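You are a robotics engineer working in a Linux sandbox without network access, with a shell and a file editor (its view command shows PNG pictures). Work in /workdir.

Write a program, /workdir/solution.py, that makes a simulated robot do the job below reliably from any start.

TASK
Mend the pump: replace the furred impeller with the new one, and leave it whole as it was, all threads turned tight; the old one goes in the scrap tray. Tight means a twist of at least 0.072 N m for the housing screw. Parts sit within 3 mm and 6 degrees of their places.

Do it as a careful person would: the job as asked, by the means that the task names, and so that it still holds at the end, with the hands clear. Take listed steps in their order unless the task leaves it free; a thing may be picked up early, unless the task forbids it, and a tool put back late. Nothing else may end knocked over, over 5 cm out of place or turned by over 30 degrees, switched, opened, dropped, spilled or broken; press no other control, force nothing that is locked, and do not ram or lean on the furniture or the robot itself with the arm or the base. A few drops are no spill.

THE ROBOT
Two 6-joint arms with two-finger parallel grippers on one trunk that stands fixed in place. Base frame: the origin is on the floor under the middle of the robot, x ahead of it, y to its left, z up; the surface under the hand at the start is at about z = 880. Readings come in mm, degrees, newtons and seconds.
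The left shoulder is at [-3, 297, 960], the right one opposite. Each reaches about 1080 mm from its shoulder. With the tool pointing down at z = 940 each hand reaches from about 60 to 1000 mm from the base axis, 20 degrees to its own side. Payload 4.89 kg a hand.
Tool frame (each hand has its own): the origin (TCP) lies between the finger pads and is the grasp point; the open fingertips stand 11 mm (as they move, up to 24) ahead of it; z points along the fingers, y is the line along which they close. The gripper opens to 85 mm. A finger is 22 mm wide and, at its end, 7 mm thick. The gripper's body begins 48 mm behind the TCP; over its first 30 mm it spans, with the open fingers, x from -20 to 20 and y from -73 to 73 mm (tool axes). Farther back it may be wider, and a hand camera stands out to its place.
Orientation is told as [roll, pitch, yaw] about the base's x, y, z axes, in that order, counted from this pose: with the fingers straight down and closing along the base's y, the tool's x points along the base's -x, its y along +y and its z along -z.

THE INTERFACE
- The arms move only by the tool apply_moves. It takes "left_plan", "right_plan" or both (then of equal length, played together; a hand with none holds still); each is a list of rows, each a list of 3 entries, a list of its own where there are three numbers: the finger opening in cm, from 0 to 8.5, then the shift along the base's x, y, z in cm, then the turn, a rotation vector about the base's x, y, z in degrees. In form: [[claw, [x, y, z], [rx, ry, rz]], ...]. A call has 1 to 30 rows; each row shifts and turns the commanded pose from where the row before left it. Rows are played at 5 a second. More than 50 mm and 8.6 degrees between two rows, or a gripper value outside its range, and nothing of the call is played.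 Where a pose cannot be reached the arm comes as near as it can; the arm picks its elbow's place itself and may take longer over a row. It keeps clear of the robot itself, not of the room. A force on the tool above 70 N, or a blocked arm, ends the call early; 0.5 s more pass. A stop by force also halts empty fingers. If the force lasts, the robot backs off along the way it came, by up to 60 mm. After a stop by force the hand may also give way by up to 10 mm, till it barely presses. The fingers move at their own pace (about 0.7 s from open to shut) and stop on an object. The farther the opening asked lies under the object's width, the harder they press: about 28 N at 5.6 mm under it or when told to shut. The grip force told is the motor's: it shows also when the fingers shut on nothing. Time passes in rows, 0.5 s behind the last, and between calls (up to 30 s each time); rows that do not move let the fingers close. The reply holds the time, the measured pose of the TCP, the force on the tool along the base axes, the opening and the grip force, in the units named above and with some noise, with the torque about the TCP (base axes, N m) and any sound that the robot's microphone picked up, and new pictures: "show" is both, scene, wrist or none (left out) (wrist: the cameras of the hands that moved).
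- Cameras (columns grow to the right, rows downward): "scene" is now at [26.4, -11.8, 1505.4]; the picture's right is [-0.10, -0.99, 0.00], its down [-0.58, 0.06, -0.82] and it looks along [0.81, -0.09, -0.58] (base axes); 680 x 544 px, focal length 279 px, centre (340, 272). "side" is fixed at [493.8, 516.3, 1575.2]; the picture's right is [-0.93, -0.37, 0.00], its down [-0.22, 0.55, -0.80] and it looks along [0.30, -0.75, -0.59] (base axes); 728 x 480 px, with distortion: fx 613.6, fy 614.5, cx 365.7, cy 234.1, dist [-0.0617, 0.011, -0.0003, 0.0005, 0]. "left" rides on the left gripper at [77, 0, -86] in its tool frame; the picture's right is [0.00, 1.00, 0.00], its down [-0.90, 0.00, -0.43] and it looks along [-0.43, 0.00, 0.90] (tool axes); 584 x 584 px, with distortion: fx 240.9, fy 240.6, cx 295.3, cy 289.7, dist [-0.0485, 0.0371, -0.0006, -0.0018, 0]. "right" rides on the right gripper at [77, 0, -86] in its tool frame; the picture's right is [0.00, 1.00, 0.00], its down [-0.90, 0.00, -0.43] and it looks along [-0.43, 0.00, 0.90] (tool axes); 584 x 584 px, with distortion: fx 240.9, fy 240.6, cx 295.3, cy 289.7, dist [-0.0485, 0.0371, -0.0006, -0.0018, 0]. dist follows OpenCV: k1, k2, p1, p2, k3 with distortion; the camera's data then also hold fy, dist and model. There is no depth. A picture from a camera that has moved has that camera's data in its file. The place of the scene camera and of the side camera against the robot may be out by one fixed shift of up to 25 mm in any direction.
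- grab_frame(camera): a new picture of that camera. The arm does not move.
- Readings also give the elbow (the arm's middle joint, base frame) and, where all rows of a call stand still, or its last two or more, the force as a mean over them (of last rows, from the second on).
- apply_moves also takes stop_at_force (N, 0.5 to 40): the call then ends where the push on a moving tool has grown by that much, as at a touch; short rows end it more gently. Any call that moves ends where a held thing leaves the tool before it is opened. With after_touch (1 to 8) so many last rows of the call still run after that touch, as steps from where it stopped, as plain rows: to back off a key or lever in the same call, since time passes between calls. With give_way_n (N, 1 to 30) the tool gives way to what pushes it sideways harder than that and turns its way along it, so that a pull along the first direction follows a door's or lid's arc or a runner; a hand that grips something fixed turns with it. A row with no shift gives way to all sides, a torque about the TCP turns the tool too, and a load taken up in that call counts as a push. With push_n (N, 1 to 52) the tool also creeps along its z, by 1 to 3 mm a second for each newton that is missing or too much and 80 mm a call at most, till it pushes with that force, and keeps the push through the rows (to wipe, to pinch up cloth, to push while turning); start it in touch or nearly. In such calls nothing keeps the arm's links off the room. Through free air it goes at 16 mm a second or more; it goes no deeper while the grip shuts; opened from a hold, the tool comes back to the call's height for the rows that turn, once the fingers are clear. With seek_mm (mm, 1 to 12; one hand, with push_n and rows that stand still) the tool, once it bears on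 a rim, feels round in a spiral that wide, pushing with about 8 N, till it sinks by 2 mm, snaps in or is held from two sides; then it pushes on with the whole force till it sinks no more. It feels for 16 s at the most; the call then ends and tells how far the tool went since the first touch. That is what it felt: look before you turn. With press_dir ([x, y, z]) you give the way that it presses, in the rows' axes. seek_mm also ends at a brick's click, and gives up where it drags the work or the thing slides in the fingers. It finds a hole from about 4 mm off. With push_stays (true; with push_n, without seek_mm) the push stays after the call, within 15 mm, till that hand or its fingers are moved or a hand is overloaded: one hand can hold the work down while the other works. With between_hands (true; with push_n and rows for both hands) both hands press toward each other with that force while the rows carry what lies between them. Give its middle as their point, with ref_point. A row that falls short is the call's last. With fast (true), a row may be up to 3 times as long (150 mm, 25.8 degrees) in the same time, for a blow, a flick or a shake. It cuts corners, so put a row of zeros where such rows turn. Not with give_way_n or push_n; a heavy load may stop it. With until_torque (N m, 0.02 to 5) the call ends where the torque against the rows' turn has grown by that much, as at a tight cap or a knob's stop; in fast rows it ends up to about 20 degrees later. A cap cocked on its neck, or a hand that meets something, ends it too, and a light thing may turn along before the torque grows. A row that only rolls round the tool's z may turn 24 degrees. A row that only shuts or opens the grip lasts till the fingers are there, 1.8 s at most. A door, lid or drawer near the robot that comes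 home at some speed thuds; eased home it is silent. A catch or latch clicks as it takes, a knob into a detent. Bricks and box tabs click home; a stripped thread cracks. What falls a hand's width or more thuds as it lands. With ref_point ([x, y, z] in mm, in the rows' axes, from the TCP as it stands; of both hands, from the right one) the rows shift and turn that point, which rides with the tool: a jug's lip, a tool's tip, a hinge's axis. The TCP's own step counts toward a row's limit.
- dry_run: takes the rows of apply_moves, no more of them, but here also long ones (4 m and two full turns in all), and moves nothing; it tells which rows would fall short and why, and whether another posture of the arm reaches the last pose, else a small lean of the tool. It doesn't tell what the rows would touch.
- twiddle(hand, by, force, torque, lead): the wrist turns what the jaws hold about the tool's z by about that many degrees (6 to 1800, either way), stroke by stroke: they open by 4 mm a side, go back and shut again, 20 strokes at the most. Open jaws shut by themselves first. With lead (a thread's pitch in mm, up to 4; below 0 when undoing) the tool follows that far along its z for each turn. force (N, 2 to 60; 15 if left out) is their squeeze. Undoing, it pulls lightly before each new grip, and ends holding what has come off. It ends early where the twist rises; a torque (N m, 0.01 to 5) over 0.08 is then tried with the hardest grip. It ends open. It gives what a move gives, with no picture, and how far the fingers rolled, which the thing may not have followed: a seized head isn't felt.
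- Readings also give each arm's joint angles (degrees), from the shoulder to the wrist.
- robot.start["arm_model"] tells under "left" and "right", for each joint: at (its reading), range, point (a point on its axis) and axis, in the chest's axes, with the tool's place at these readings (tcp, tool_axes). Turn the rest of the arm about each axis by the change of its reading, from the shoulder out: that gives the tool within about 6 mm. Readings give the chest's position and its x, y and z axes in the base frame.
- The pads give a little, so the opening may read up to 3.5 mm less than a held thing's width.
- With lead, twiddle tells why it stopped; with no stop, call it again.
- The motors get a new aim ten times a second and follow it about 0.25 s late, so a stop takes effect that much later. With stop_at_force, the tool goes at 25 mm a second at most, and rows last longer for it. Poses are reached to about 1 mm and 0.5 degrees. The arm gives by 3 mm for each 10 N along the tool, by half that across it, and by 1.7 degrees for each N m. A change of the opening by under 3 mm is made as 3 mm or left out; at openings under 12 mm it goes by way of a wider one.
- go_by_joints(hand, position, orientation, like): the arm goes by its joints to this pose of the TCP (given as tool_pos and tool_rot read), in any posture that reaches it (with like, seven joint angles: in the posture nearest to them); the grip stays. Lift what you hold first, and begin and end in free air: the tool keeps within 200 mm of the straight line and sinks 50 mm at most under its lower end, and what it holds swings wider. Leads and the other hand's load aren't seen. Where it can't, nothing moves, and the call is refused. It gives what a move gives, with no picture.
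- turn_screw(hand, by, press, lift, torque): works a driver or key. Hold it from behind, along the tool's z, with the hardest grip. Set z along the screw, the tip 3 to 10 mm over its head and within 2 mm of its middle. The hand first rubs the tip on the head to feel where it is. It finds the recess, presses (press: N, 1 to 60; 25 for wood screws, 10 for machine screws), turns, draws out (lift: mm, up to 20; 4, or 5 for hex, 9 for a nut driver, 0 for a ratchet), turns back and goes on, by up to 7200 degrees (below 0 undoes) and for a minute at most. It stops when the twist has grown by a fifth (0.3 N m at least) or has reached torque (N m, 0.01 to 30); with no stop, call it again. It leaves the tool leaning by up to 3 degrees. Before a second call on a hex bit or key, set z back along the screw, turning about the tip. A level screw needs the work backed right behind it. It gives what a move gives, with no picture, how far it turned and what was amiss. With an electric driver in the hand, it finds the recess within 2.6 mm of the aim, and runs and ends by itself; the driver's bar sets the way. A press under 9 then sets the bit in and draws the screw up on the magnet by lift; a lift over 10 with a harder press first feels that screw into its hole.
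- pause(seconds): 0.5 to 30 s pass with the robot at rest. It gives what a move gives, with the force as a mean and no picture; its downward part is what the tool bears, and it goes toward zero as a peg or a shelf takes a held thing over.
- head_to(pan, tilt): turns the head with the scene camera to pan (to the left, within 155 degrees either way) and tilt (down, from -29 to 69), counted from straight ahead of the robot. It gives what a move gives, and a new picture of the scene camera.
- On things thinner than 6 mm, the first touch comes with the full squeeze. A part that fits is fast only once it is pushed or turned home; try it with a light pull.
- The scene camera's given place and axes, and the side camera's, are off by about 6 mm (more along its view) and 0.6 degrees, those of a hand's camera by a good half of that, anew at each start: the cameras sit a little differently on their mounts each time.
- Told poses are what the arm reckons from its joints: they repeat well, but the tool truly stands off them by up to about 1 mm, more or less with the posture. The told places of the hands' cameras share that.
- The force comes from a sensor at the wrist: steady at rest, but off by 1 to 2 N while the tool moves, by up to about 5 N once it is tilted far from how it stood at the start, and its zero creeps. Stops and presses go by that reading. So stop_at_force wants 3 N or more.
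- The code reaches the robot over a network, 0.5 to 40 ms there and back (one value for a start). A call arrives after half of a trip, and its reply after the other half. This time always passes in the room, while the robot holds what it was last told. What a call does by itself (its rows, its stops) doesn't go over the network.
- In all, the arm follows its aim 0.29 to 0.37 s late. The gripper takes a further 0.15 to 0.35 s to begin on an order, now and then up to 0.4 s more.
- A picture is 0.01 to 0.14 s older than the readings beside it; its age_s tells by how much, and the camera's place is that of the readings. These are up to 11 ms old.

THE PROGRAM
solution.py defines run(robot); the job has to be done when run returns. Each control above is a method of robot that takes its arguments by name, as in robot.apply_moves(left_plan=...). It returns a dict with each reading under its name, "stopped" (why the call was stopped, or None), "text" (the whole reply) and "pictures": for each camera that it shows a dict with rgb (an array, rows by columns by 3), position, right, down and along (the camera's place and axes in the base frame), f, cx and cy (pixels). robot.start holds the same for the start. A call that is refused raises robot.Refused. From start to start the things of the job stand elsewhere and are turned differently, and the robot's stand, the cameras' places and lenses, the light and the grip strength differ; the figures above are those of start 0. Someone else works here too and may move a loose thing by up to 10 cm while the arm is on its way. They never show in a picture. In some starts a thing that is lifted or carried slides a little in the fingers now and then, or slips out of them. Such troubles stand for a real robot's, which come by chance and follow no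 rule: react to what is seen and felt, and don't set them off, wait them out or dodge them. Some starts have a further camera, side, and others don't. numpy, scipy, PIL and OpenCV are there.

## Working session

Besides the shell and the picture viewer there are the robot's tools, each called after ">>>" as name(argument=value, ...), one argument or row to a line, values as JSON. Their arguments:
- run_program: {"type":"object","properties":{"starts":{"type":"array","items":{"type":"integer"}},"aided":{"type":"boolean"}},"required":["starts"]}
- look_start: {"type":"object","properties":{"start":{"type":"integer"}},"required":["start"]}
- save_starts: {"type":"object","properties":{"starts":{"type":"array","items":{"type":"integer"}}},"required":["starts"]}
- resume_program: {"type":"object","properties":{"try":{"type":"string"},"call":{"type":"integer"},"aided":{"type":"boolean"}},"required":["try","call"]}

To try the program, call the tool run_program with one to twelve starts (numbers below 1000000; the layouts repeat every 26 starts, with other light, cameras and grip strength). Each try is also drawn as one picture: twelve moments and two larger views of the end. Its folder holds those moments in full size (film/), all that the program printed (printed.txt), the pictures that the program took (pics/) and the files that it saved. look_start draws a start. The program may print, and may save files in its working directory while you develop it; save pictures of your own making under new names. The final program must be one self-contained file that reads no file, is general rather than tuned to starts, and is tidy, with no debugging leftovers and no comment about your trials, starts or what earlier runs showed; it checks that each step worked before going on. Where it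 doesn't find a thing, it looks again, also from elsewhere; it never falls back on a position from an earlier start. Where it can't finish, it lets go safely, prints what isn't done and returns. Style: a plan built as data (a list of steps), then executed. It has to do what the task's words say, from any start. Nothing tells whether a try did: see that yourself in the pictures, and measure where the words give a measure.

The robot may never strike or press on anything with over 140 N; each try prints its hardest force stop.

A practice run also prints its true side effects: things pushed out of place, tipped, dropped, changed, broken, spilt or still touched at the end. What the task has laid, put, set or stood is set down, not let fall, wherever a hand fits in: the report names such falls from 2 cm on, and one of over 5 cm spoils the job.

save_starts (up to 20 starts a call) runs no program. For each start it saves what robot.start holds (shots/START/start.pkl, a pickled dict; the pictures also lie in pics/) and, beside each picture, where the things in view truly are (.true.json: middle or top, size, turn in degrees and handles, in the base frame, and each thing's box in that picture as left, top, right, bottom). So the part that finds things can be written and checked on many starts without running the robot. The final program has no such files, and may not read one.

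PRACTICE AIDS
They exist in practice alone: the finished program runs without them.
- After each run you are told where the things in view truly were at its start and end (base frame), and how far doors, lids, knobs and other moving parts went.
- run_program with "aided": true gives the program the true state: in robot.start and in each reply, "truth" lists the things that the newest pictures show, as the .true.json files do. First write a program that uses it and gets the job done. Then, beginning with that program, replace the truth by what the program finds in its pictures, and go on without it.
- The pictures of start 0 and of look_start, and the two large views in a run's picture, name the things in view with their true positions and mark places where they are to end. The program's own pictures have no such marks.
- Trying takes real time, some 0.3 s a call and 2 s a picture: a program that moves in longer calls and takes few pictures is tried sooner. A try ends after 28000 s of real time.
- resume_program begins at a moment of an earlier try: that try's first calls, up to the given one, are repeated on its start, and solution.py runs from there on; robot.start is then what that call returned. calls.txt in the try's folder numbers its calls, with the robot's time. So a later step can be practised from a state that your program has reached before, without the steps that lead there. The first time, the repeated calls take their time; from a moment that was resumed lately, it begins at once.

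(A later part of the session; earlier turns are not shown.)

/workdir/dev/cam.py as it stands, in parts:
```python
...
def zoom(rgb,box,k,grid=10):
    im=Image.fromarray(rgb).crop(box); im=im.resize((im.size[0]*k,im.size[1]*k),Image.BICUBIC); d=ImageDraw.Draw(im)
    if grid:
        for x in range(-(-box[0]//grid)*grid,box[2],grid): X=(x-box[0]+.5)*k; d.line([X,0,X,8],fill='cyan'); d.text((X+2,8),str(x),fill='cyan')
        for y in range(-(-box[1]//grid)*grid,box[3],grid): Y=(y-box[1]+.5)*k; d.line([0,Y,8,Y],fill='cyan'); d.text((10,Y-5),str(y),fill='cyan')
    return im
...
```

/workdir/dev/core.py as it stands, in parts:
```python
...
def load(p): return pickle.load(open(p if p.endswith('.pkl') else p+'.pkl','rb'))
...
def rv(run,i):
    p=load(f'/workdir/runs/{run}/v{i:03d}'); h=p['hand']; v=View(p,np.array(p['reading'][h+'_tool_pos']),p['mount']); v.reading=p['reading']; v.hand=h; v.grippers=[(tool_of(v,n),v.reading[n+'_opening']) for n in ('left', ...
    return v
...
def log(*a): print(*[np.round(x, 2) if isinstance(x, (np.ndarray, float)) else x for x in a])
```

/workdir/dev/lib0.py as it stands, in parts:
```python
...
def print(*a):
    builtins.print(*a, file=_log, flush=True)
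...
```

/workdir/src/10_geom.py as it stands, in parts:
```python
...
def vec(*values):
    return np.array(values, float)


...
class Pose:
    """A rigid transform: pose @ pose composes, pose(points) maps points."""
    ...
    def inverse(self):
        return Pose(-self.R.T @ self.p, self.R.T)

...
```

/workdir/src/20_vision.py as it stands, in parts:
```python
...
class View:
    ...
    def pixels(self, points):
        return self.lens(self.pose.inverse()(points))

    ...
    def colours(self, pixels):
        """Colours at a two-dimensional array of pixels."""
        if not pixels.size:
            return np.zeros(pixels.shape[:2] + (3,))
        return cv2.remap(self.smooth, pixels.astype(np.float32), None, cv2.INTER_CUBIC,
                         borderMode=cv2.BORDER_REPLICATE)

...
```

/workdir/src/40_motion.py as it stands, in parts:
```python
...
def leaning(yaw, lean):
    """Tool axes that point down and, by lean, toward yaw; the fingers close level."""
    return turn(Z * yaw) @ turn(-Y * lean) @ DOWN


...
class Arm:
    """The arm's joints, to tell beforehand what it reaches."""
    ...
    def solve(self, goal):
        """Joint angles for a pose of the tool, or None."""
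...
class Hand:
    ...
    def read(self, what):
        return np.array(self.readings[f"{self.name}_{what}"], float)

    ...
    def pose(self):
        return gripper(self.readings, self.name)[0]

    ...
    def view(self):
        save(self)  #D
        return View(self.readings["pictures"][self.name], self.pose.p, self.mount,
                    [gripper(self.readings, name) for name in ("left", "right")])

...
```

View /tmp/a.png

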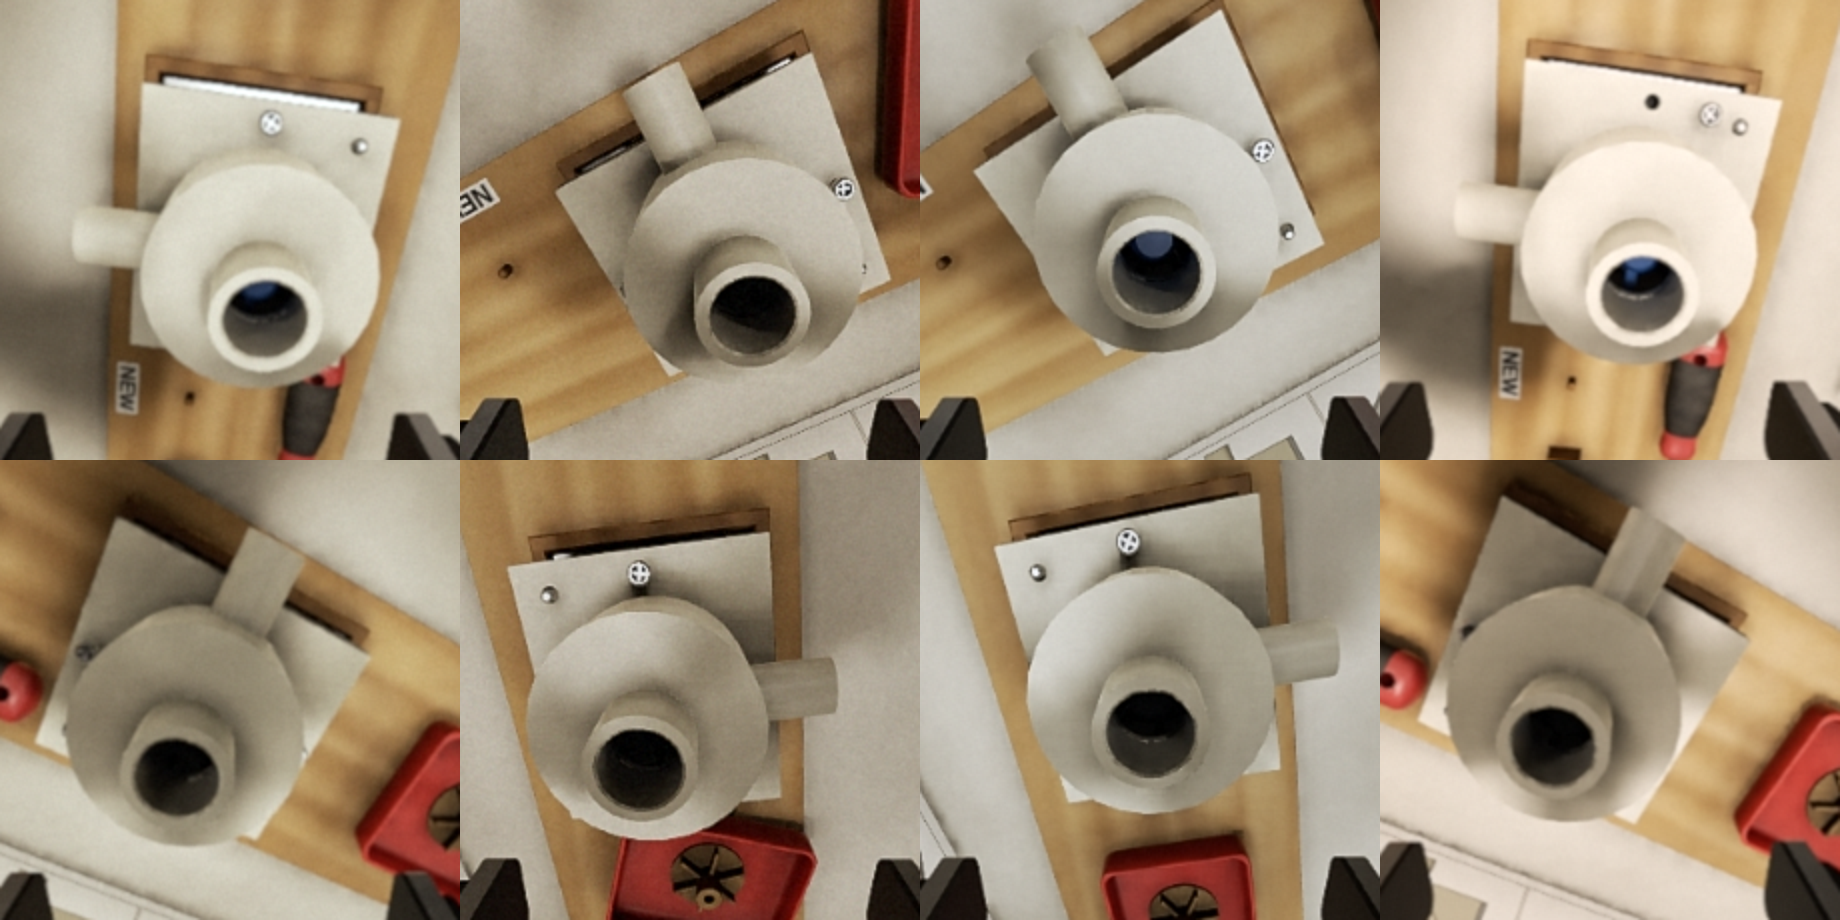

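```bash
cd /workdir && cat > dev/t61.py <<'E'
import sys; sys.path.insert(0,'/workdir/dev')
from core import *
import re
def cross(view, pose, span=9):
    line_up=np.arange(-span-4,span+4.01,0.25)
    grid=np.stack(np.broadcast_arrays(line_up[:,None],line_up[None,:],0.0),-1)
    col=view.colours(view.pixels(pose(grid)))
    grey=np.log(np.maximum(col.mean(axis=2),0)+10).astype(np.float32)
    k=np.arange(-4,4.01,0.25); z=k[:,None]+1j*k[None,:]; r=np.abs(z)
    w=np.exp(-((r-2.5)/0.9)**2); w/=w.sum()
    def resp(n):
        ker=w*np.exp(1j*n*np.angle(z))
        return np.hypot(cv2.filter2D(grey,-1,ker.real),cv2.filter2D(grey,-1,ker.imag))[16:-16,16:-16]
    r4=resp(4); rest=np.sqrt(resp(1)**2+resp(2)**2+resp(3)**2)
    sc=r4-0.35*rest
    i=np.unravel_index(sc.argmax(),sc.shape)
    return line_up[16:-16][list(i)],sc[i],r4[i],rest[i],col
ims=[]
for f in sorted(glob.glob('/workdir/runs/040_start*/log.txt')):
    L=open(f).read().split('\n'); run=f.split('/')[-2]
    ii=[k for k,l in enumerate(L) if 'SEAT housing' in l]
    if not ii: continue
    i=ii[0]
    pics=[int(l.split()[1]) for l in L[i-4:i] if '  pic' in l]
    d=eval(open(f'/workdir/runs/{run}/step12.txt').read())
    pump=Pose(d['pump'][1],np.array(d['pump'][2]))
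    for p in pics:
        v=rv(run,p)
        side=np.sign(pump.inverse()(v.pose.p)[1])
        xy,sc,r4,rest,col=cross(v,pump@Pose(vec(0,48*side,14)))
        print(run,p,np.round(pump.inverse()(v.pose.p)),xy,'%.3f %.3f %.3f'%(sc,r4,rest))
        ims.append(cv2.resize(np.clip(col,0,255).astype(np.uint8),None,fx=1.5,fy=1.5))
while len(ims)%10: ims.append(ims[0]*0)
cv2.imwrite('/tmp/a.png',np.vstack([np.hstack(ims[k:k+10]) for k in range(0,len(ims),10)])[...,::-1])
E
python3 dev/t61.py
```

```text
040_start200 63 [-17.  56. 205.] [-0.25  0.5 ] 0.031 0.040 0.025
040_start200 64 [-58. -12. 205.] [-0.75  0.25] 0.013 0.031 0.052
040_start201 69 [-58.  13. 204.] [1.75 2.5 ] 0.033 0.044 0.034
040_start201 70 [-23. -56. 203.] [0.25 0.25] 0.032 0.039 0.020
040_start202 74 [-54.  11. 203.] [1.5  2.75] 0.057 0.073 0.045
040_start202 75 [-22. -49. 204.] [-7.75 -9.  ] 0.049 0.220 0.490
040_start203 65 [-59.  10. 204.] [1.5  3.25] 0.052 0.080 0.079
040_start203 66 [-21. -53. 204.] [-0.5   0.25] 0.066 0.078 0.035
040_start204 63 [ -2.  47. 204.] [-6.  9.] 0.073 0.202 0.369
040_start204 64 [-41. -19. 205.] [-1.    0.25] 0.027 0.053 0.074
040_start205 67 [-40.  22. 205.] [-0.25 -0.75] 0.049 0.068 0.055
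040_start205 68 [ -8. -45. 205.] [-0.5  -0.25] 0.088 0.102 0.039
040_start206 64 [-60.  18. 204.] [2.   2.75] 0.031 0.052 0.061
040_start206 65 [-27. -54. 204.] [-0.75  0.25] 0.033 0.043 0.029
040_start207 63 [ -7.  41. 205.] [-0.25 -0.25] 0.032 0.040 0.021
040_start207 64 [-36. -22. 206.] [-5.75 -3.25] 0.013 0.031 0.052
040_start208 64 [-42.  26. 211.] [1.75 2.25] 0.024 0.035 0.029
040_start208 65 [-11. -50. 211.] [-0.25 -0.5 ] 0.042 0.050 0.024
040_start209 63 [-16.  49. 212.] [-0.75  5.5 ] 0.023 0.040 0.050
040_start209 64 [-52. -11. 211.] [ 7.5  -1.25] 0.012 0.024 0.035
```

View /tmp/a.png

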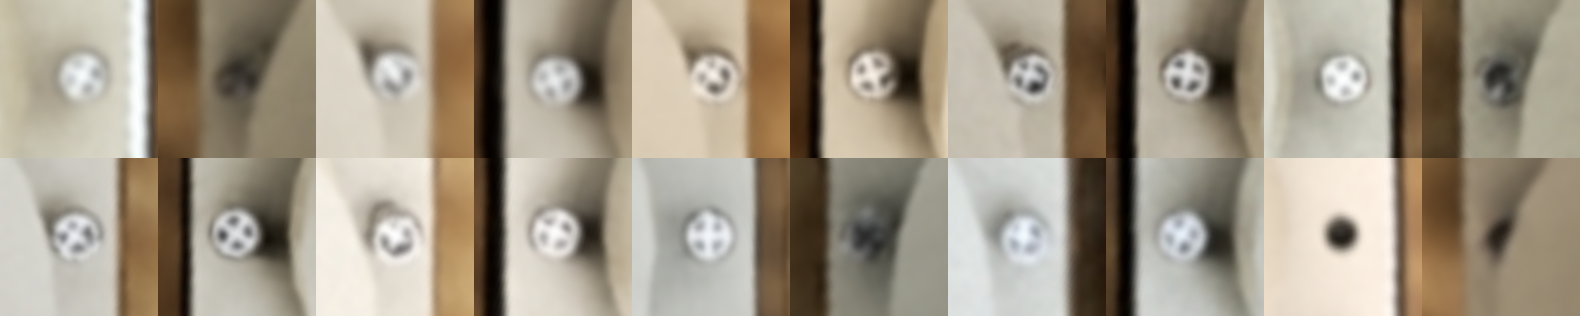

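```bash
cd /workdir && grep -n "STEP take off the housing" -A60 runs/040_start211/log.txt | cut -c1-170 | grep -v "fit housing" | head -40; ls runs/040_start211 | head -80 | tr '\n' ' '; cat > dev/t62.py <<'E'
import sys; sys.path.insert(0,'/workdir/dev')
from core import *
ims=[rv('044_start300',43).rgb, rv('044_start307',43).rgb]
cv2.imwrite('/tmp/a.png',np.hstack(ims)[...,::-1])
E
python3 dev/t62.py
```

```text
152:STEP take off the housing t 287.6
153-  pic 31 left
154-      in hand screwdriver jump 0.36 [-0.03  0.   -0.  ] [-0.36  0.   -0.  ] -0.0 pad 0.76 0.66
155-closing 179.66
156-grip t 307.9 right [725.4, -60.5, 1037.8] [-0.2, -45.1, 90.1] F [1.6, -0.3, 1.4] T [-0.26, -0.08, -0.07] op 27.2 27.7 J 80.0 -83.4 
157-taken [-86.41  -0.     5.43] [118.09   0.     5.78]
158-roll 0.25
159-   STOP right 319.9 stopped in row 8 (right hand): the force on the tool changed by as much as was asked; the commanded pose now lies on the row's line, as far along 
160-  pic 32 right
161-      fit screwdriver [802.58   6.48 907.65] 0.1 93.3 share 0.91 colour 1.0
162-  pic 33 left
163-place housing [-137.    0.  -10.]
164-  pic 34 left
166-grip for housing 0 0 8.0
167-  pic 35 left
170-grip t 343.6 left [745.4, 80.1, 1040.2] [-0.1, -0.2, -26.5] F [-0.1, 0.1, 0.3] T [-0.01, -0.04, 0.01] op 31.6 27.7 J 54.2 -10.2 
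171-  pic 36 left
172-      in hand housing jump 1.23 [-0.05 -0.    0.47] [-0.78  0.    0.47] 0.15 pad -0.07 0.69
173-      reckoned [607.98  80.41 944.82]
174-   STOP left 362.2 stopped in row 27 (left hand): the force on the tool changed by as much as was asked; the commanded pose now lies on the row's line, as far along a
175-put t 362.2 left [607.6, 79.8, 964.3] [-0.1, -0.3, -26.4] F [-0.8, -0.6, 0.3] T [0.1, -0.13, 0.01] op 31.6 27.6 J 88.9 -6.6 stopped in row 27 (left hand): the force o
176-      left [-0.24 -0.39  0.1 ]
177-  pic 37 left
179-STEP take off the strainer t 368.1
180-  pic 38 left
181-place strainer [-129.  130.  -10.]
182-  pic 39 left
183-      fit strainer [745.33  79.95 955.83] -0.0 0.2 share 0.95 colour 1.0
184-grip for strainer 0 0 8.0
185-  pic 40 left
186-      fit strainer [745.19  79.96 956.01] -0.1 0.1 share 0.9 colour 1.0
187-      fit strainer [745.3   79.89 955.52] -0.0 0.0 share 0.89 colour 1.0
188-grip t 384.6 left [745.0, 79.5, 1013.7] [-0.1, -0.5, -26.2] F [-0.6, -0.7, 0.1] T [0.09, -0.12, -0.01] op 16.0 27.4 J 57.9 -9.9 
189-  pic 41 left
190-      in hand strainer jump 1.13 [ 0.87 -0.   -0.66] [ 0.83  0.   -0.66] -0.11 pad 0.76 0.7
191-      reckoned [616.11 209.92 914.62]
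192-   STOP left 399.6 stopped in row 16 (left hand): the force on the tool changed by as much as was asked; the commanded pose now lies on the row's line, as far along a
193-put t 399.6 left [615.6, 209.6, 937.7] [0.0, -0.9, -26.2] F [-0.5, -0.4, 0.3] T [0.05, -0.06, 0.0] op 16.0 27.1 J 100.6 -18.6 stopped in row 16 (left hand): the force
194-      left [ 0.1  -0.65  0.  ]
195-  pic 42 left
calls.txt film film.png free33.png free38.png log.txt pics printed.txt solution.py step0.txt step1.txt step10.txt step11.txt step2.txt step3.txt step4.txt step5.txt step6.txt step7.txt step8.txt step9.txt v001.pkl v002.pkl v003.pkl v004.pkl v005.pkl v006.pkl v007.pkl v008.pkl v009.pkl v010.pkl v011.pkl v012.pkl v013.pkl v014.pkl v015.pkl v016.pkl v017.pkl v018.pkl v019.pkl v020.pkl v021.pkl v022.pkl v023.pkl v024.pkl v025.pkl v026.pkl v027.pkl v028.pkl v029.pkl v030.pkl v031.pkl v032.pkl v033.pkl v034.pkl v035.pkl v036.pkl v037.pkl v038.pkl v039.pkl v040.pkl v041.pkl v042.pkl v043.pkl v044.pkl v045.pkl v046.pkl v047.pkl v048.pkl v049.pkl v050.pkl v051.pkl v052.pkl v053.pkl v054.pkl v055.pkl v056.pkl v057.pkl v058.pkl v059.pkl 
```

```bash
cd /workdir && grep -n "STEP fit the housing" -A16 runs/040_start211/log.txt | cut -c1-170 | grep -v "fit housing" | head -20; cat runs/040_start211/printed.txt | tail -12 | cut -c1-300; cat > dev/t62.py <<'E'
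import sys; sys.path.insert(0,'/workdir/dev')
from core import *
ims=[rv('044_start300',43).rgb, rv('044_start307',43).rgb, rv('040_start211',62).rgb]
cv2.imwrite('/tmp/a.png',np.hstack(ims)[...,::-1])
E
python3 dev/t62.py
```

```text
273:STEP fit the housing t 535.4
274-  pic 63 left
276-grip for housing 0 0 8.0
277-  pic 64 left
280-grip t 550.6 left [607.8, 79.6, 964.4] [0.3, 0.5, -31.8] F [-0.7, -0.1, 0.5] T [0.02, -0.07, 0.02] op 32.0 27.8 J 88.2 -11.8 
281-   STOP left 557.2 stopped in row 5 (left hand): the held thing left the tool; the commanded pose is now the measured one
282-TROUBLE the housing has slipped out of the left hand t 557.2
283:STEP fit the housing t 561.5
284-  pic 65 left
296-  pic 66 left
--
407:STEP fit the housing t 691.5
408-  pic 76 left
420-  pic 77 left
--
545:STEP fit the housing t 864.1
546-  pic 89 left
558-  pic 90 left
--
669:STEP fit the housing t 994.7
[ WARN:0@896.682] global loadsave.cpp:1063 imwrite_ Unsupported depth image for selected encoder is fallbacked to CV_8U.
Trying to fit the strainer: the strainer is no longer where it was seen.
Trying to fit the housing: the housing has slipped out of the left hand.
Trying to fit the housing: the housing is not to be found.
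Trying to fit the housing: the housing is not to be found.
Trying to fit the housing: the housing is not to be found.
Trying to fit the housing: the housing is not to be found.
Not done: fit the housing; tighten the first screw; tighten the second screw; put the screwdriver back; clear the hands.
```

View /tmp/a.png

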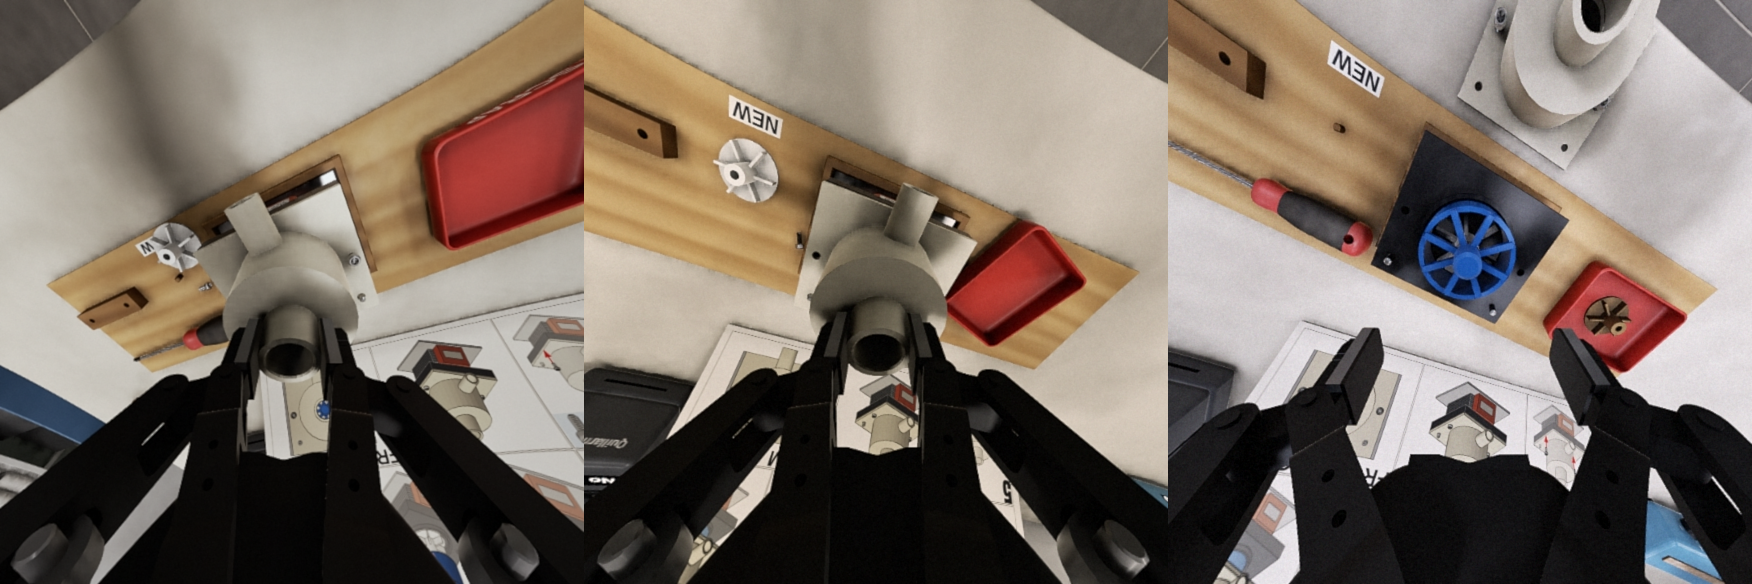

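```bash
cd /workdir && cat > dev/t62.py <<'E'
import sys; sys.path.insert(0,'/workdir/dev')
from core import *
ims=[np.array(zoom(rv('040_start211',i).rgb,(140,100,440,400),3,0)) for i in (65,66)]
cv2.imwrite('/tmp/a.png',np.hstack(ims)[...,::-1])
E
python3 dev/t62.py; grep -n "STEP fit the housing t 561" -A14 runs/040_start211/log.txt | cut -c1-170; tail -30 runs/040_start211/calls.txt | head -3; grep -n " 55[0-9]\.\| 56[0-2]\." runs/040_start211/calls.txt | cut -c1-250
```

```text
283:STEP fit the housing t 561.5
284-  pic 65 left
285-      fit housing [606.03  82.32 885.  ] -5.1 0.0 share 0.37 colour 1.0
286-      fit housing [602.55  82.98 885.31] -94.6 0.0 share 0.34 colour 1.0
287-      fit housing [608.09 107.91 884.99] -90.0 0.0 share 0.17 colour 1.0
288-      fit housing [608.16  23.14 884.9 ] 90.2 0.0 share 0.22 colour 1.0
289-      fit housing [711.73  24.07 884.93] 15.2 0.0 share 0.18 colour 1.0
290-      fit housing [608.23  12.58 885.05] -90.0 0.0 share 0.2 colour 1.0
291-      fit housing [745.28  51.78 955.58] -179.9 0.0 share 0.24 colour 1.0
292-      fit housing [713.05  84.65 955.77] 179.9 0.0 share 0.5 colour 1.0
293-      fit housing [751.3   90.76 955.47] -89.9 0.0 share 0.32 colour 1.0
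294-      fit housing [701.83  84.66 955.61] -179.9 0.0 share 0.32 colour 1.0
295-      fit housing [704.49  33.61 955.46] 89.9 0.0 share 0.45 colour 1.0
296-  pic 66 left
297-      fit housing [714.04  85.54 955.79] 179.9 0.0 share 0.22 colour 1.0
264 786.7 s apply_moves
265 807.7 s apply_moves
266 814.2 s apply_moves
239:239 550.6 s apply_moves
240:240 555.7 s apply_moves
241:241 557.2 s apply_moves
242:242 557.2 s grab_frame
243:243 559.9 s apply_moves
244:244 561.5 s apply_moves
```

View /tmp/a.png

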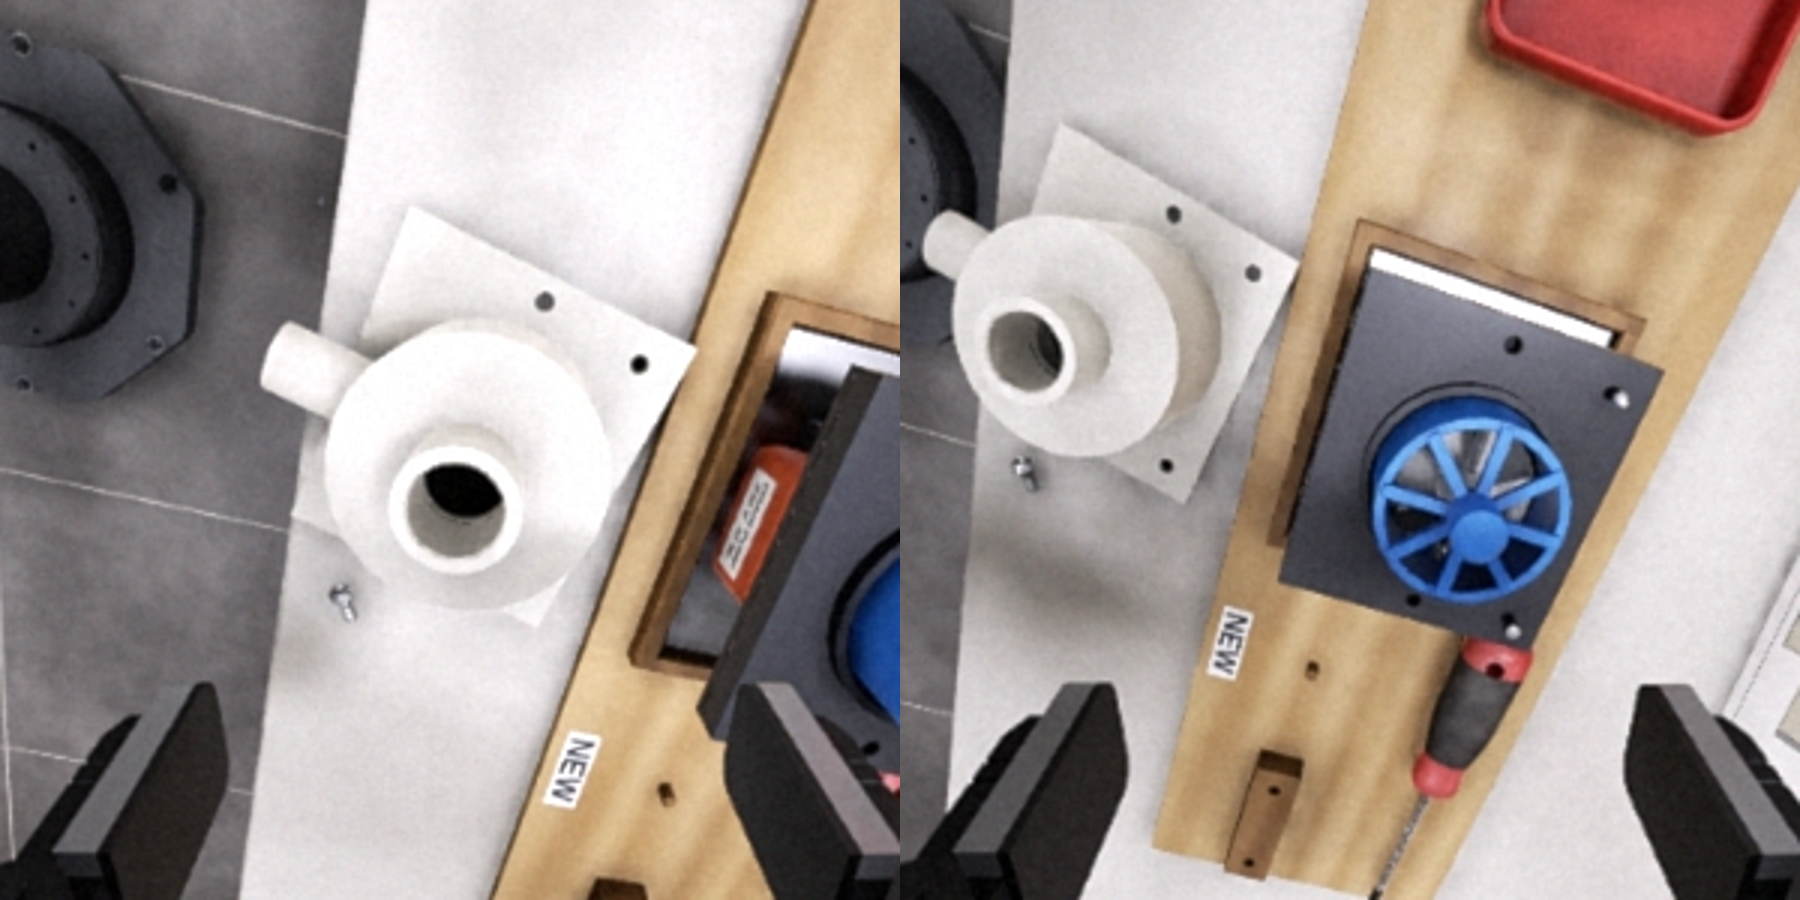

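```bash
cd /workdir && grep -H "TROUBLE" runs/0[234]*_start*/log.txt | grep -i "slip\|slid\|moved in" | sed 's#runs/##; s#/log.txt:TROUBLE##' | sort -t_ -k2,2 -k1,1 | cut -c1-140; echo; for f in runs/0[234]*_start*/log.txt; do if grep -q "STEP fit the housing" $f; then echo $f; fi; done | sed 's/.*start//; s#/log.txt##' | sort -n | uniq | wc -l
```

```text
035_start100 the screwdriver has moved in the fingers t 1338.5
035_start100 the screwdriver has moved in the fingers t 1351.2
035_start100 the screwdriver has moved in the fingers t 1359.9
035_start100 the screwdriver has moved in the fingers t 1368.6
035_start100 the screwdriver has moved in the fingers t 1376.9
035_start100 the screwdriver has slipped out of the left hand t 732.9
035_start100 the screwdriver has slipped out of the left hand t 829.0
035_start102 the screwdriver has moved in the fingers t 1963.5
035_start102 the screwdriver has moved in the fingers t 1976.3
035_start102 the screwdriver has moved in the fingers t 1984.9
035_start102 the screwdriver has moved in the fingers t 1993.5
035_start102 the screwdriver has moved in the fingers t 2002.0
035_start103 the screwdriver has moved in the fingers t 1623.4
035_start103 the screwdriver has moved in the fingers t 1639.5
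035_start103 the screwdriver has moved in the fingers t 1648.1
035_start103 the screwdriver has moved in the fingers t 1656.6
035_start103 the screwdriver has moved in the fingers t 1665.2
035_start104 the screwdriver has moved in the fingers t 1446.9
035_start104 the screwdriver has moved in the fingers t 1460.4
035_start104 the screwdriver has moved in the fingers t 1469.1
035_start104 the screwdriver has moved in the fingers t 1477.7
035_start104 the screwdriver has moved in the fingers t 1486.3
035_start104 the screwdriver has moved in the fingers t 893.1
035_start105 the screwdriver has slipped out of the left hand t 698.4
035_start107 the screwdriver has slipped out of the left hand t 1194.8
035_start108 the furred impeller has slipped out of the right hand t 481.5
035_start108 the screwdriver has moved in the fingers t 773.2
035_start108 the screwdriver has moved in the fingers t 786.0
035_start108 the screwdriver has moved in the fingers t 794.5
035_start108 the screwdriver has moved in the fingers t 802.9
035_start108 the screwdriver has moved in the fingers t 811.1
035_start109 the new impeller has slipped out of the left hand t 509.2
035_start110 the screwdriver has slipped out of the right hand t 726.6
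035_start111 the screwdriver has moved in the fingers t 695.1
035_start111 the screwdriver has moved in the fingers t 708.5
035_start111 the screwdriver has moved in the fingers t 716.6
035_start111 the screwdriver has moved in the fingers t 724.7
035_start111 the screwdriver has moved in the fingers t 732.8
037_start124 the housing has moved in the fingers t 406.5
037_start124 the housing has moved in the fingers t 431.4
037_start125 the screwdriver has slid too far in the grip t 324.0
037_start127 the housing has moved in the fingers t 409.8
037_start127 the housing has moved in the fingers t 412.0
037_start127 the housing has moved in the fingers t 430.5
037_start130 the screwdriver has slipped out of the left hand t 349.8
020_start16 the screwdriver has slipped out of the left hand t 1357.0
020_start2 the screwdriver has slid too far in the grip t 1257.4
020_start2 the screwdriver has slid too far in the grip t 538.7
020_start2 the screwdriver has slipped out of the right hand t 1620.5
040_start201 the strainer has slipped out of the right hand t 431.3
040_start205 the screwdriver has slipped out of the right hand t 80.8
020_start21 the screwdriver has slid too far in the grip t 292.0
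020_start21 the screwdriver has slid too far in the grip t 382.2
020_start21 the screwdriver has slid too far in the grip t 482.0
020_start21 the screwdriver has slipped out of the right hand t 810.2
040_start211 the housing has slipped out of the left hand t 557.2
044_start307 the screwdriver has slipped out of the right hand t 83.1
020_start4 the screwdriver has slid too far in the grip t 407.1
020_start4 the screwdriver has slid too far in the grip t 537.7
020_start9 the furred impeller has moved in the fingers t 600.2
020_start9 the screwdriver has slid too far in the grip t 321.1

32
```

```bash
cd /workdir && grep -H "TROUBLE" runs/03[3-9]*_start*/log.txt runs/040_start*/log.txt | sed 's#runs/##; s#/log.txt:TROUBLE##' | cut -c1-130 | head -90
```

```text
035_start100 the housing does not come free t 623.6
035_start100 the screwdriver has slipped out of the left hand t 732.9
035_start100 the screwdriver has slipped out of the left hand t 829.0
035_start100 the housing does not come free t 1258.3
035_start100 the screwdriver has moved in the fingers t 1338.5
035_start100 the screwdriver has moved in the fingers t 1351.2
035_start100 the screwdriver has moved in the fingers t 1359.9
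035_start100 the screwdriver has moved in the fingers t 1368.6
035_start100 the screwdriver has moved in the fingers t 1376.9
035_start101 the screwdriver's tip has not met the screw t 759.9
035_start101 the screwdriver's tip has not met the screw t 832.3
035_start101 the screwdriver's tip has not met the screw t 907.5
035_start101 the screwdriver's tip has not met the screw t 979.9
035_start102 the housing does not come free t 643.1
035_start102 the housing does not come free t 1061.0
035_start102 the housing does not come free t 1498.3
035_start102 the housing does not come free t 1906.3
035_start102 the screwdriver has moved in the fingers t 1963.5
035_start102 the screwdriver has moved in the fingers t 1976.3
035_start102 the screwdriver has moved in the fingers t 1984.9
035_start102 the screwdriver has moved in the fingers t 1993.5
035_start102 the screwdriver has moved in the fingers t 2002.0
035_start103 the housing does not come free t 624.9
035_start103 the housing does not come free t 1067.2
035_start103 the housing does not come free t 1505.7
035_start103 the screwdriver has moved in the fingers t 1623.4
035_start103 the screwdriver has moved in the fingers t 1639.5
035_start103 the screwdriver has moved in the fingers t 1648.1
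035_start103 the screwdriver has moved in the fingers t 1656.6
035_start103 the screwdriver has moved in the fingers t 1665.2
035_start104 the screwdriver does not sit straight in the hand t 327.1
035_start104 the housing does not come free t 771.0
035_start104 the screwdriver has moved in the fingers t 893.1
035_start104 the housing does not come free t 1388.6
035_start104 the screwdriver has moved in the fingers t 1446.9
035_start104 the screwdriver has moved in the fingers t 1460.4
035_start104 the screwdriver has moved in the fingers t 1469.1
035_start104 the screwdriver has moved in the fingers t 1477.7
035_start104 the screwdriver has moved in the fingers t 1486.3
035_start105 the housing does not come free t 629.3
035_start105 the screwdriver has slipped out of the left hand t 698.4
035_start105 the left hand has not got hold t 753.9
035_start105 the left hand has not got hold t 775.8
035_start105 the left hand has not got hold t 797.5
035_start105 the left hand has not got hold t 819.7
035_start106 the housing does not come free t 644.4
035_start106 the housing does not come free t 1044.1
035_start106 the housing does not come free t 1443.7
035_start106 the housing does not come free t 1878.1
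035_start106 the right hand fell short of its goal t 2199.4
035_start106 the housing does not come free t 2316.7
035_start107 the housing does not come free t 621.2
035_start107 the new impeller does not sit right t 937.8
035_start107 the housing does not come free t 1093.8
035_start107 the screwdriver has slipped out of the left hand t 1194.8
035_start107 the left hand has not got hold t 1274.3
035_start107 the left hand has not got hold t 1298.5
035_start107 the left hand has not got hold t 1323.0
035_start107 the left hand has not got hold t 1347.5
035_start108 the furred impeller has slipped out of the right hand t 481.5
035_start108 the housing does not come free t 711.8
035_start108 the screwdriver has moved in the fingers t 773.2
035_start108 the screwdriver has moved in the fingers t 786.0
035_start108 the screwdriver has moved in the fingers t 794.5
035_start108 the screwdriver has moved in the fingers t 802.9
035_start108 the screwdriver has moved in the fingers t 811.1
035_start109 the new impeller has slipped out of the left hand t 509.2
035_start109 the new impeller is no longer where it was seen t 533.7
035_start109 the new impeller is no longer where it was seen t 552.1
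035_start109 the new impeller is no longer where it was seen t 571.0
035_start109 the new impeller is no longer where it was seen t 589.9
035_start110 the housing does not come free t 637.0
035_start110 the screwdriver has slipped out of the right hand t 726.6
035_start110 the screwdriver is no longer where it was seen t 757.4
035_start110 the screwdriver is no longer where it was seen t 771.2
035_start110 the screwdriver is no longer where it was seen t 784.6
035_start110 the screwdriver is no longer where it was seen t 798.7
035_start111 the housing does not come free t 623.3
035_start111 the screwdriver has moved in the fingers t 695.1
035_start111 the screwdriver has moved in the fingers t 708.5
035_start111 the screwdriver has moved in the fingers t 716.6
035_start111 the screwdriver has moved in the fingers t 724.7
035_start111 the screwdriver has moved in the fingers t 732.8
036_start120 the housing does not come free t 387.3
036_start120 the housing does not come free t 579.4
036_start123 the housing does not come free t 409.0
037_start124 the housing does not go down to its place t 396.0
037_start124 the housing has moved in the fingers t 406.5
037_start124 the housing has moved in the fingers t 431.4
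037_start125 the screwdriver has slid too far in the grip t 324.0
```

```bash
cd /workdir && for f in runs/03[789]_start*/log.txt runs/040_start*/log.txt; do if grep -q "SEAT housing" $f; then echo -n "$(echo $f | cut -c6-17) "; grep -A200 "STEP fit the housing" $f | grep -m1 "in hand housing" | sed 's/.*jump//' | tr '\n' ' '; grep -m1 "SEAT housing" $f | sed 's/SEAT housing/| /' | tr '\n' ' '; grep -c " ease [1-9]" $f; fi; done | cut -c1-170
```

```text
040_start200  0.81 [-0.08 -0.    0.55] [ 0.12 -0.    0.53] -0.3 pad 0.37 0.73 |  [-0.06 -0.61 -0.02] -0.07 0.25 0.85 0
040_start201  1.06 [-0.04  0.    0.59] [-0.34  0.    0.62] -0.41 pad 0.67 0.71 |  [ 0.11 -0.13  0.02] -0.25 0.22 0.75 0
040_start202  0.98 [-0.12 -0.    0.51] [-0.4   0.    0.54] -0.34 pad 0.26 0.76 |  [ 0.25 -0.52  0.21] 0.2 0.16 0.88 0
040_start203  0.24 [0.03 0.   0.13] [-0.02  0.    0.13] 0.13 pad -0.47 0.86 |  [ 0.01 -0.25 -0.18] 0.39 0.17 0.85 0
040_start204  0.69 [ 0.68 -0.   -0.04] [ 0.39  0.   -0.04] 0.03 pad 0.95 0.84 |  [-0.61 -0.05 -0.24] -0.34 0.2 0.87 0
040_start205  0.95 [-0.27  0.    0.82] [-0.13  0.    0.82] 0.12 pad 0.02 0.73 |  [-0.2   0.28 -0.34] 0.36 0.08 0.89 0
040_start206  0.44 [0.2  0.   0.06] [0.08 0.   0.07] 0.26 pad 1.03 0.79 |  [-0.16 -0.25  0.02] 0.75 0.17 0.87 0
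040_start207  0.29 [ 0.12 -0.   -0.02] [ 0.22  0.   -0.01] -0.07 pad 0.13 0.84 |  [-0.74  0.09 -0.03] -0.08 0.05 0.87 13
040_start208  0.84 [ 0.19 -0.    0.55] [0.11 0.   0.55] -0.41 pad 0.1 0.68 |  [-0.26  0.77 -0.08] 0.21 0.24 0.8 0
040_start209  0.51 [-0.07  0.    0.1 ] [0.28 0.   0.07] -0.16 pad 0.07 0.7 |  [-0.35  0.41  1.12] -1.17 1.47 0.83 13
```

```bash
cd /workdir && cat > dev/t63.py <<'E'
import sys; sys.path.insert(0,'/workdir/dev')
from core import *
d=load('/workdir/shots/0/start')
chest = Pose(d["chest position"], np.array(d["chest axes"], float).T)
arms={n:Arm(d['arm_model'][n],chest) for n in ('left','right')}
print(arms['left'].limits, arms['right'].limits)
for P in ((795,-120),(795,30),(745,80),(845,-120)):
    for n,s in (('left',1),('right',-1)):
        for dy in (-20,0,20):
            ax=leaning(s*(90+dy),-78)
            tool=Pose(vec(P[0],P[1]+48*s,956+16)-ax@vec(-5.5,0,19.3),ax)
            a=arms[n].solve(tool)
            print(P,n,dy,None if a is None else np.round(a))
E
python3 dev/t63.py
```

```text
[[-170.  -95.    0.    2.  -66. -170. -175.]
 [ 170.  112.    0.  164.  273.  170.  175.]] [[-170.  -95.    0.    2.  -66. -170. -175.]
 [ 170.  112.    0.  164.  273.  170.  175.]]
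(795, -120) left -20 [ 8. 66.  0. 29. 51. 17. 45.]
(795, -120) left 0 [  8.  56.   0.  68. 157.  14. 124.]
(795, -120) left 20 [ 10.  56.   0.  76. 199.  32. 160.]
(795, -120) right -20 [-8. 63.  0. 31. 28. 31. 21.]
(795, -120) right 0 [-11.  44.   0.  72.  74.  16.  48.]
(795, -120) right 20 [-11.  44.   0.  95. 176.  15. 128.]
(795, 30) left -20 [-2. 63.  0. 32. 35. 25. 27.]
(795, 30) left 0 [ -4.  44.   0.  77. 105.  13.  73.]
(795, 30) left 20 [ -3.  49.   0.  89. 192.  21. 146.]
(795, 30) right -20 [ 2. 63.  0. 32. 40. 22. 33.]
(795, 30) right 0 [  1.  48.   0.  77. 129.  12.  95.]
(795, 30) right 20 [  3.  51.   0.  84. 197.  25. 153.]
(745, 80) left -20 [-6. 53.  0. 51. 40. 28. 23.]
(745, 80) left 0 [-8. 38.  0. 85. 89. 14. 55.]
(745, 80) left 20 [ -8.  42.   0. 102. 189.  17. 136.]
(745, 80) right -20 [ 6. 54.  0. 51. 56. 19. 39.]
(745, 80) right 0 [  5.  47.   0.  84. 154.  13. 114.]
(745, 80) right 20 [  7.  49.   0.  90. 204.  30. 158.]
(845, -120) left -20 None
(845, -120) left 0 [  7.  62.   0.  55. 149.  14. 122.]
(845, -120) left 20 [ 10.  61.   0.  65. 192.  32. 160.]
(845, -120) right -20 None
(845, -120) right 0 [-10.  51.   0.  60.  71.  16.  50.]
(845, -120) right 20 [-10.  49.   0.  84. 173.  16. 130.]
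```

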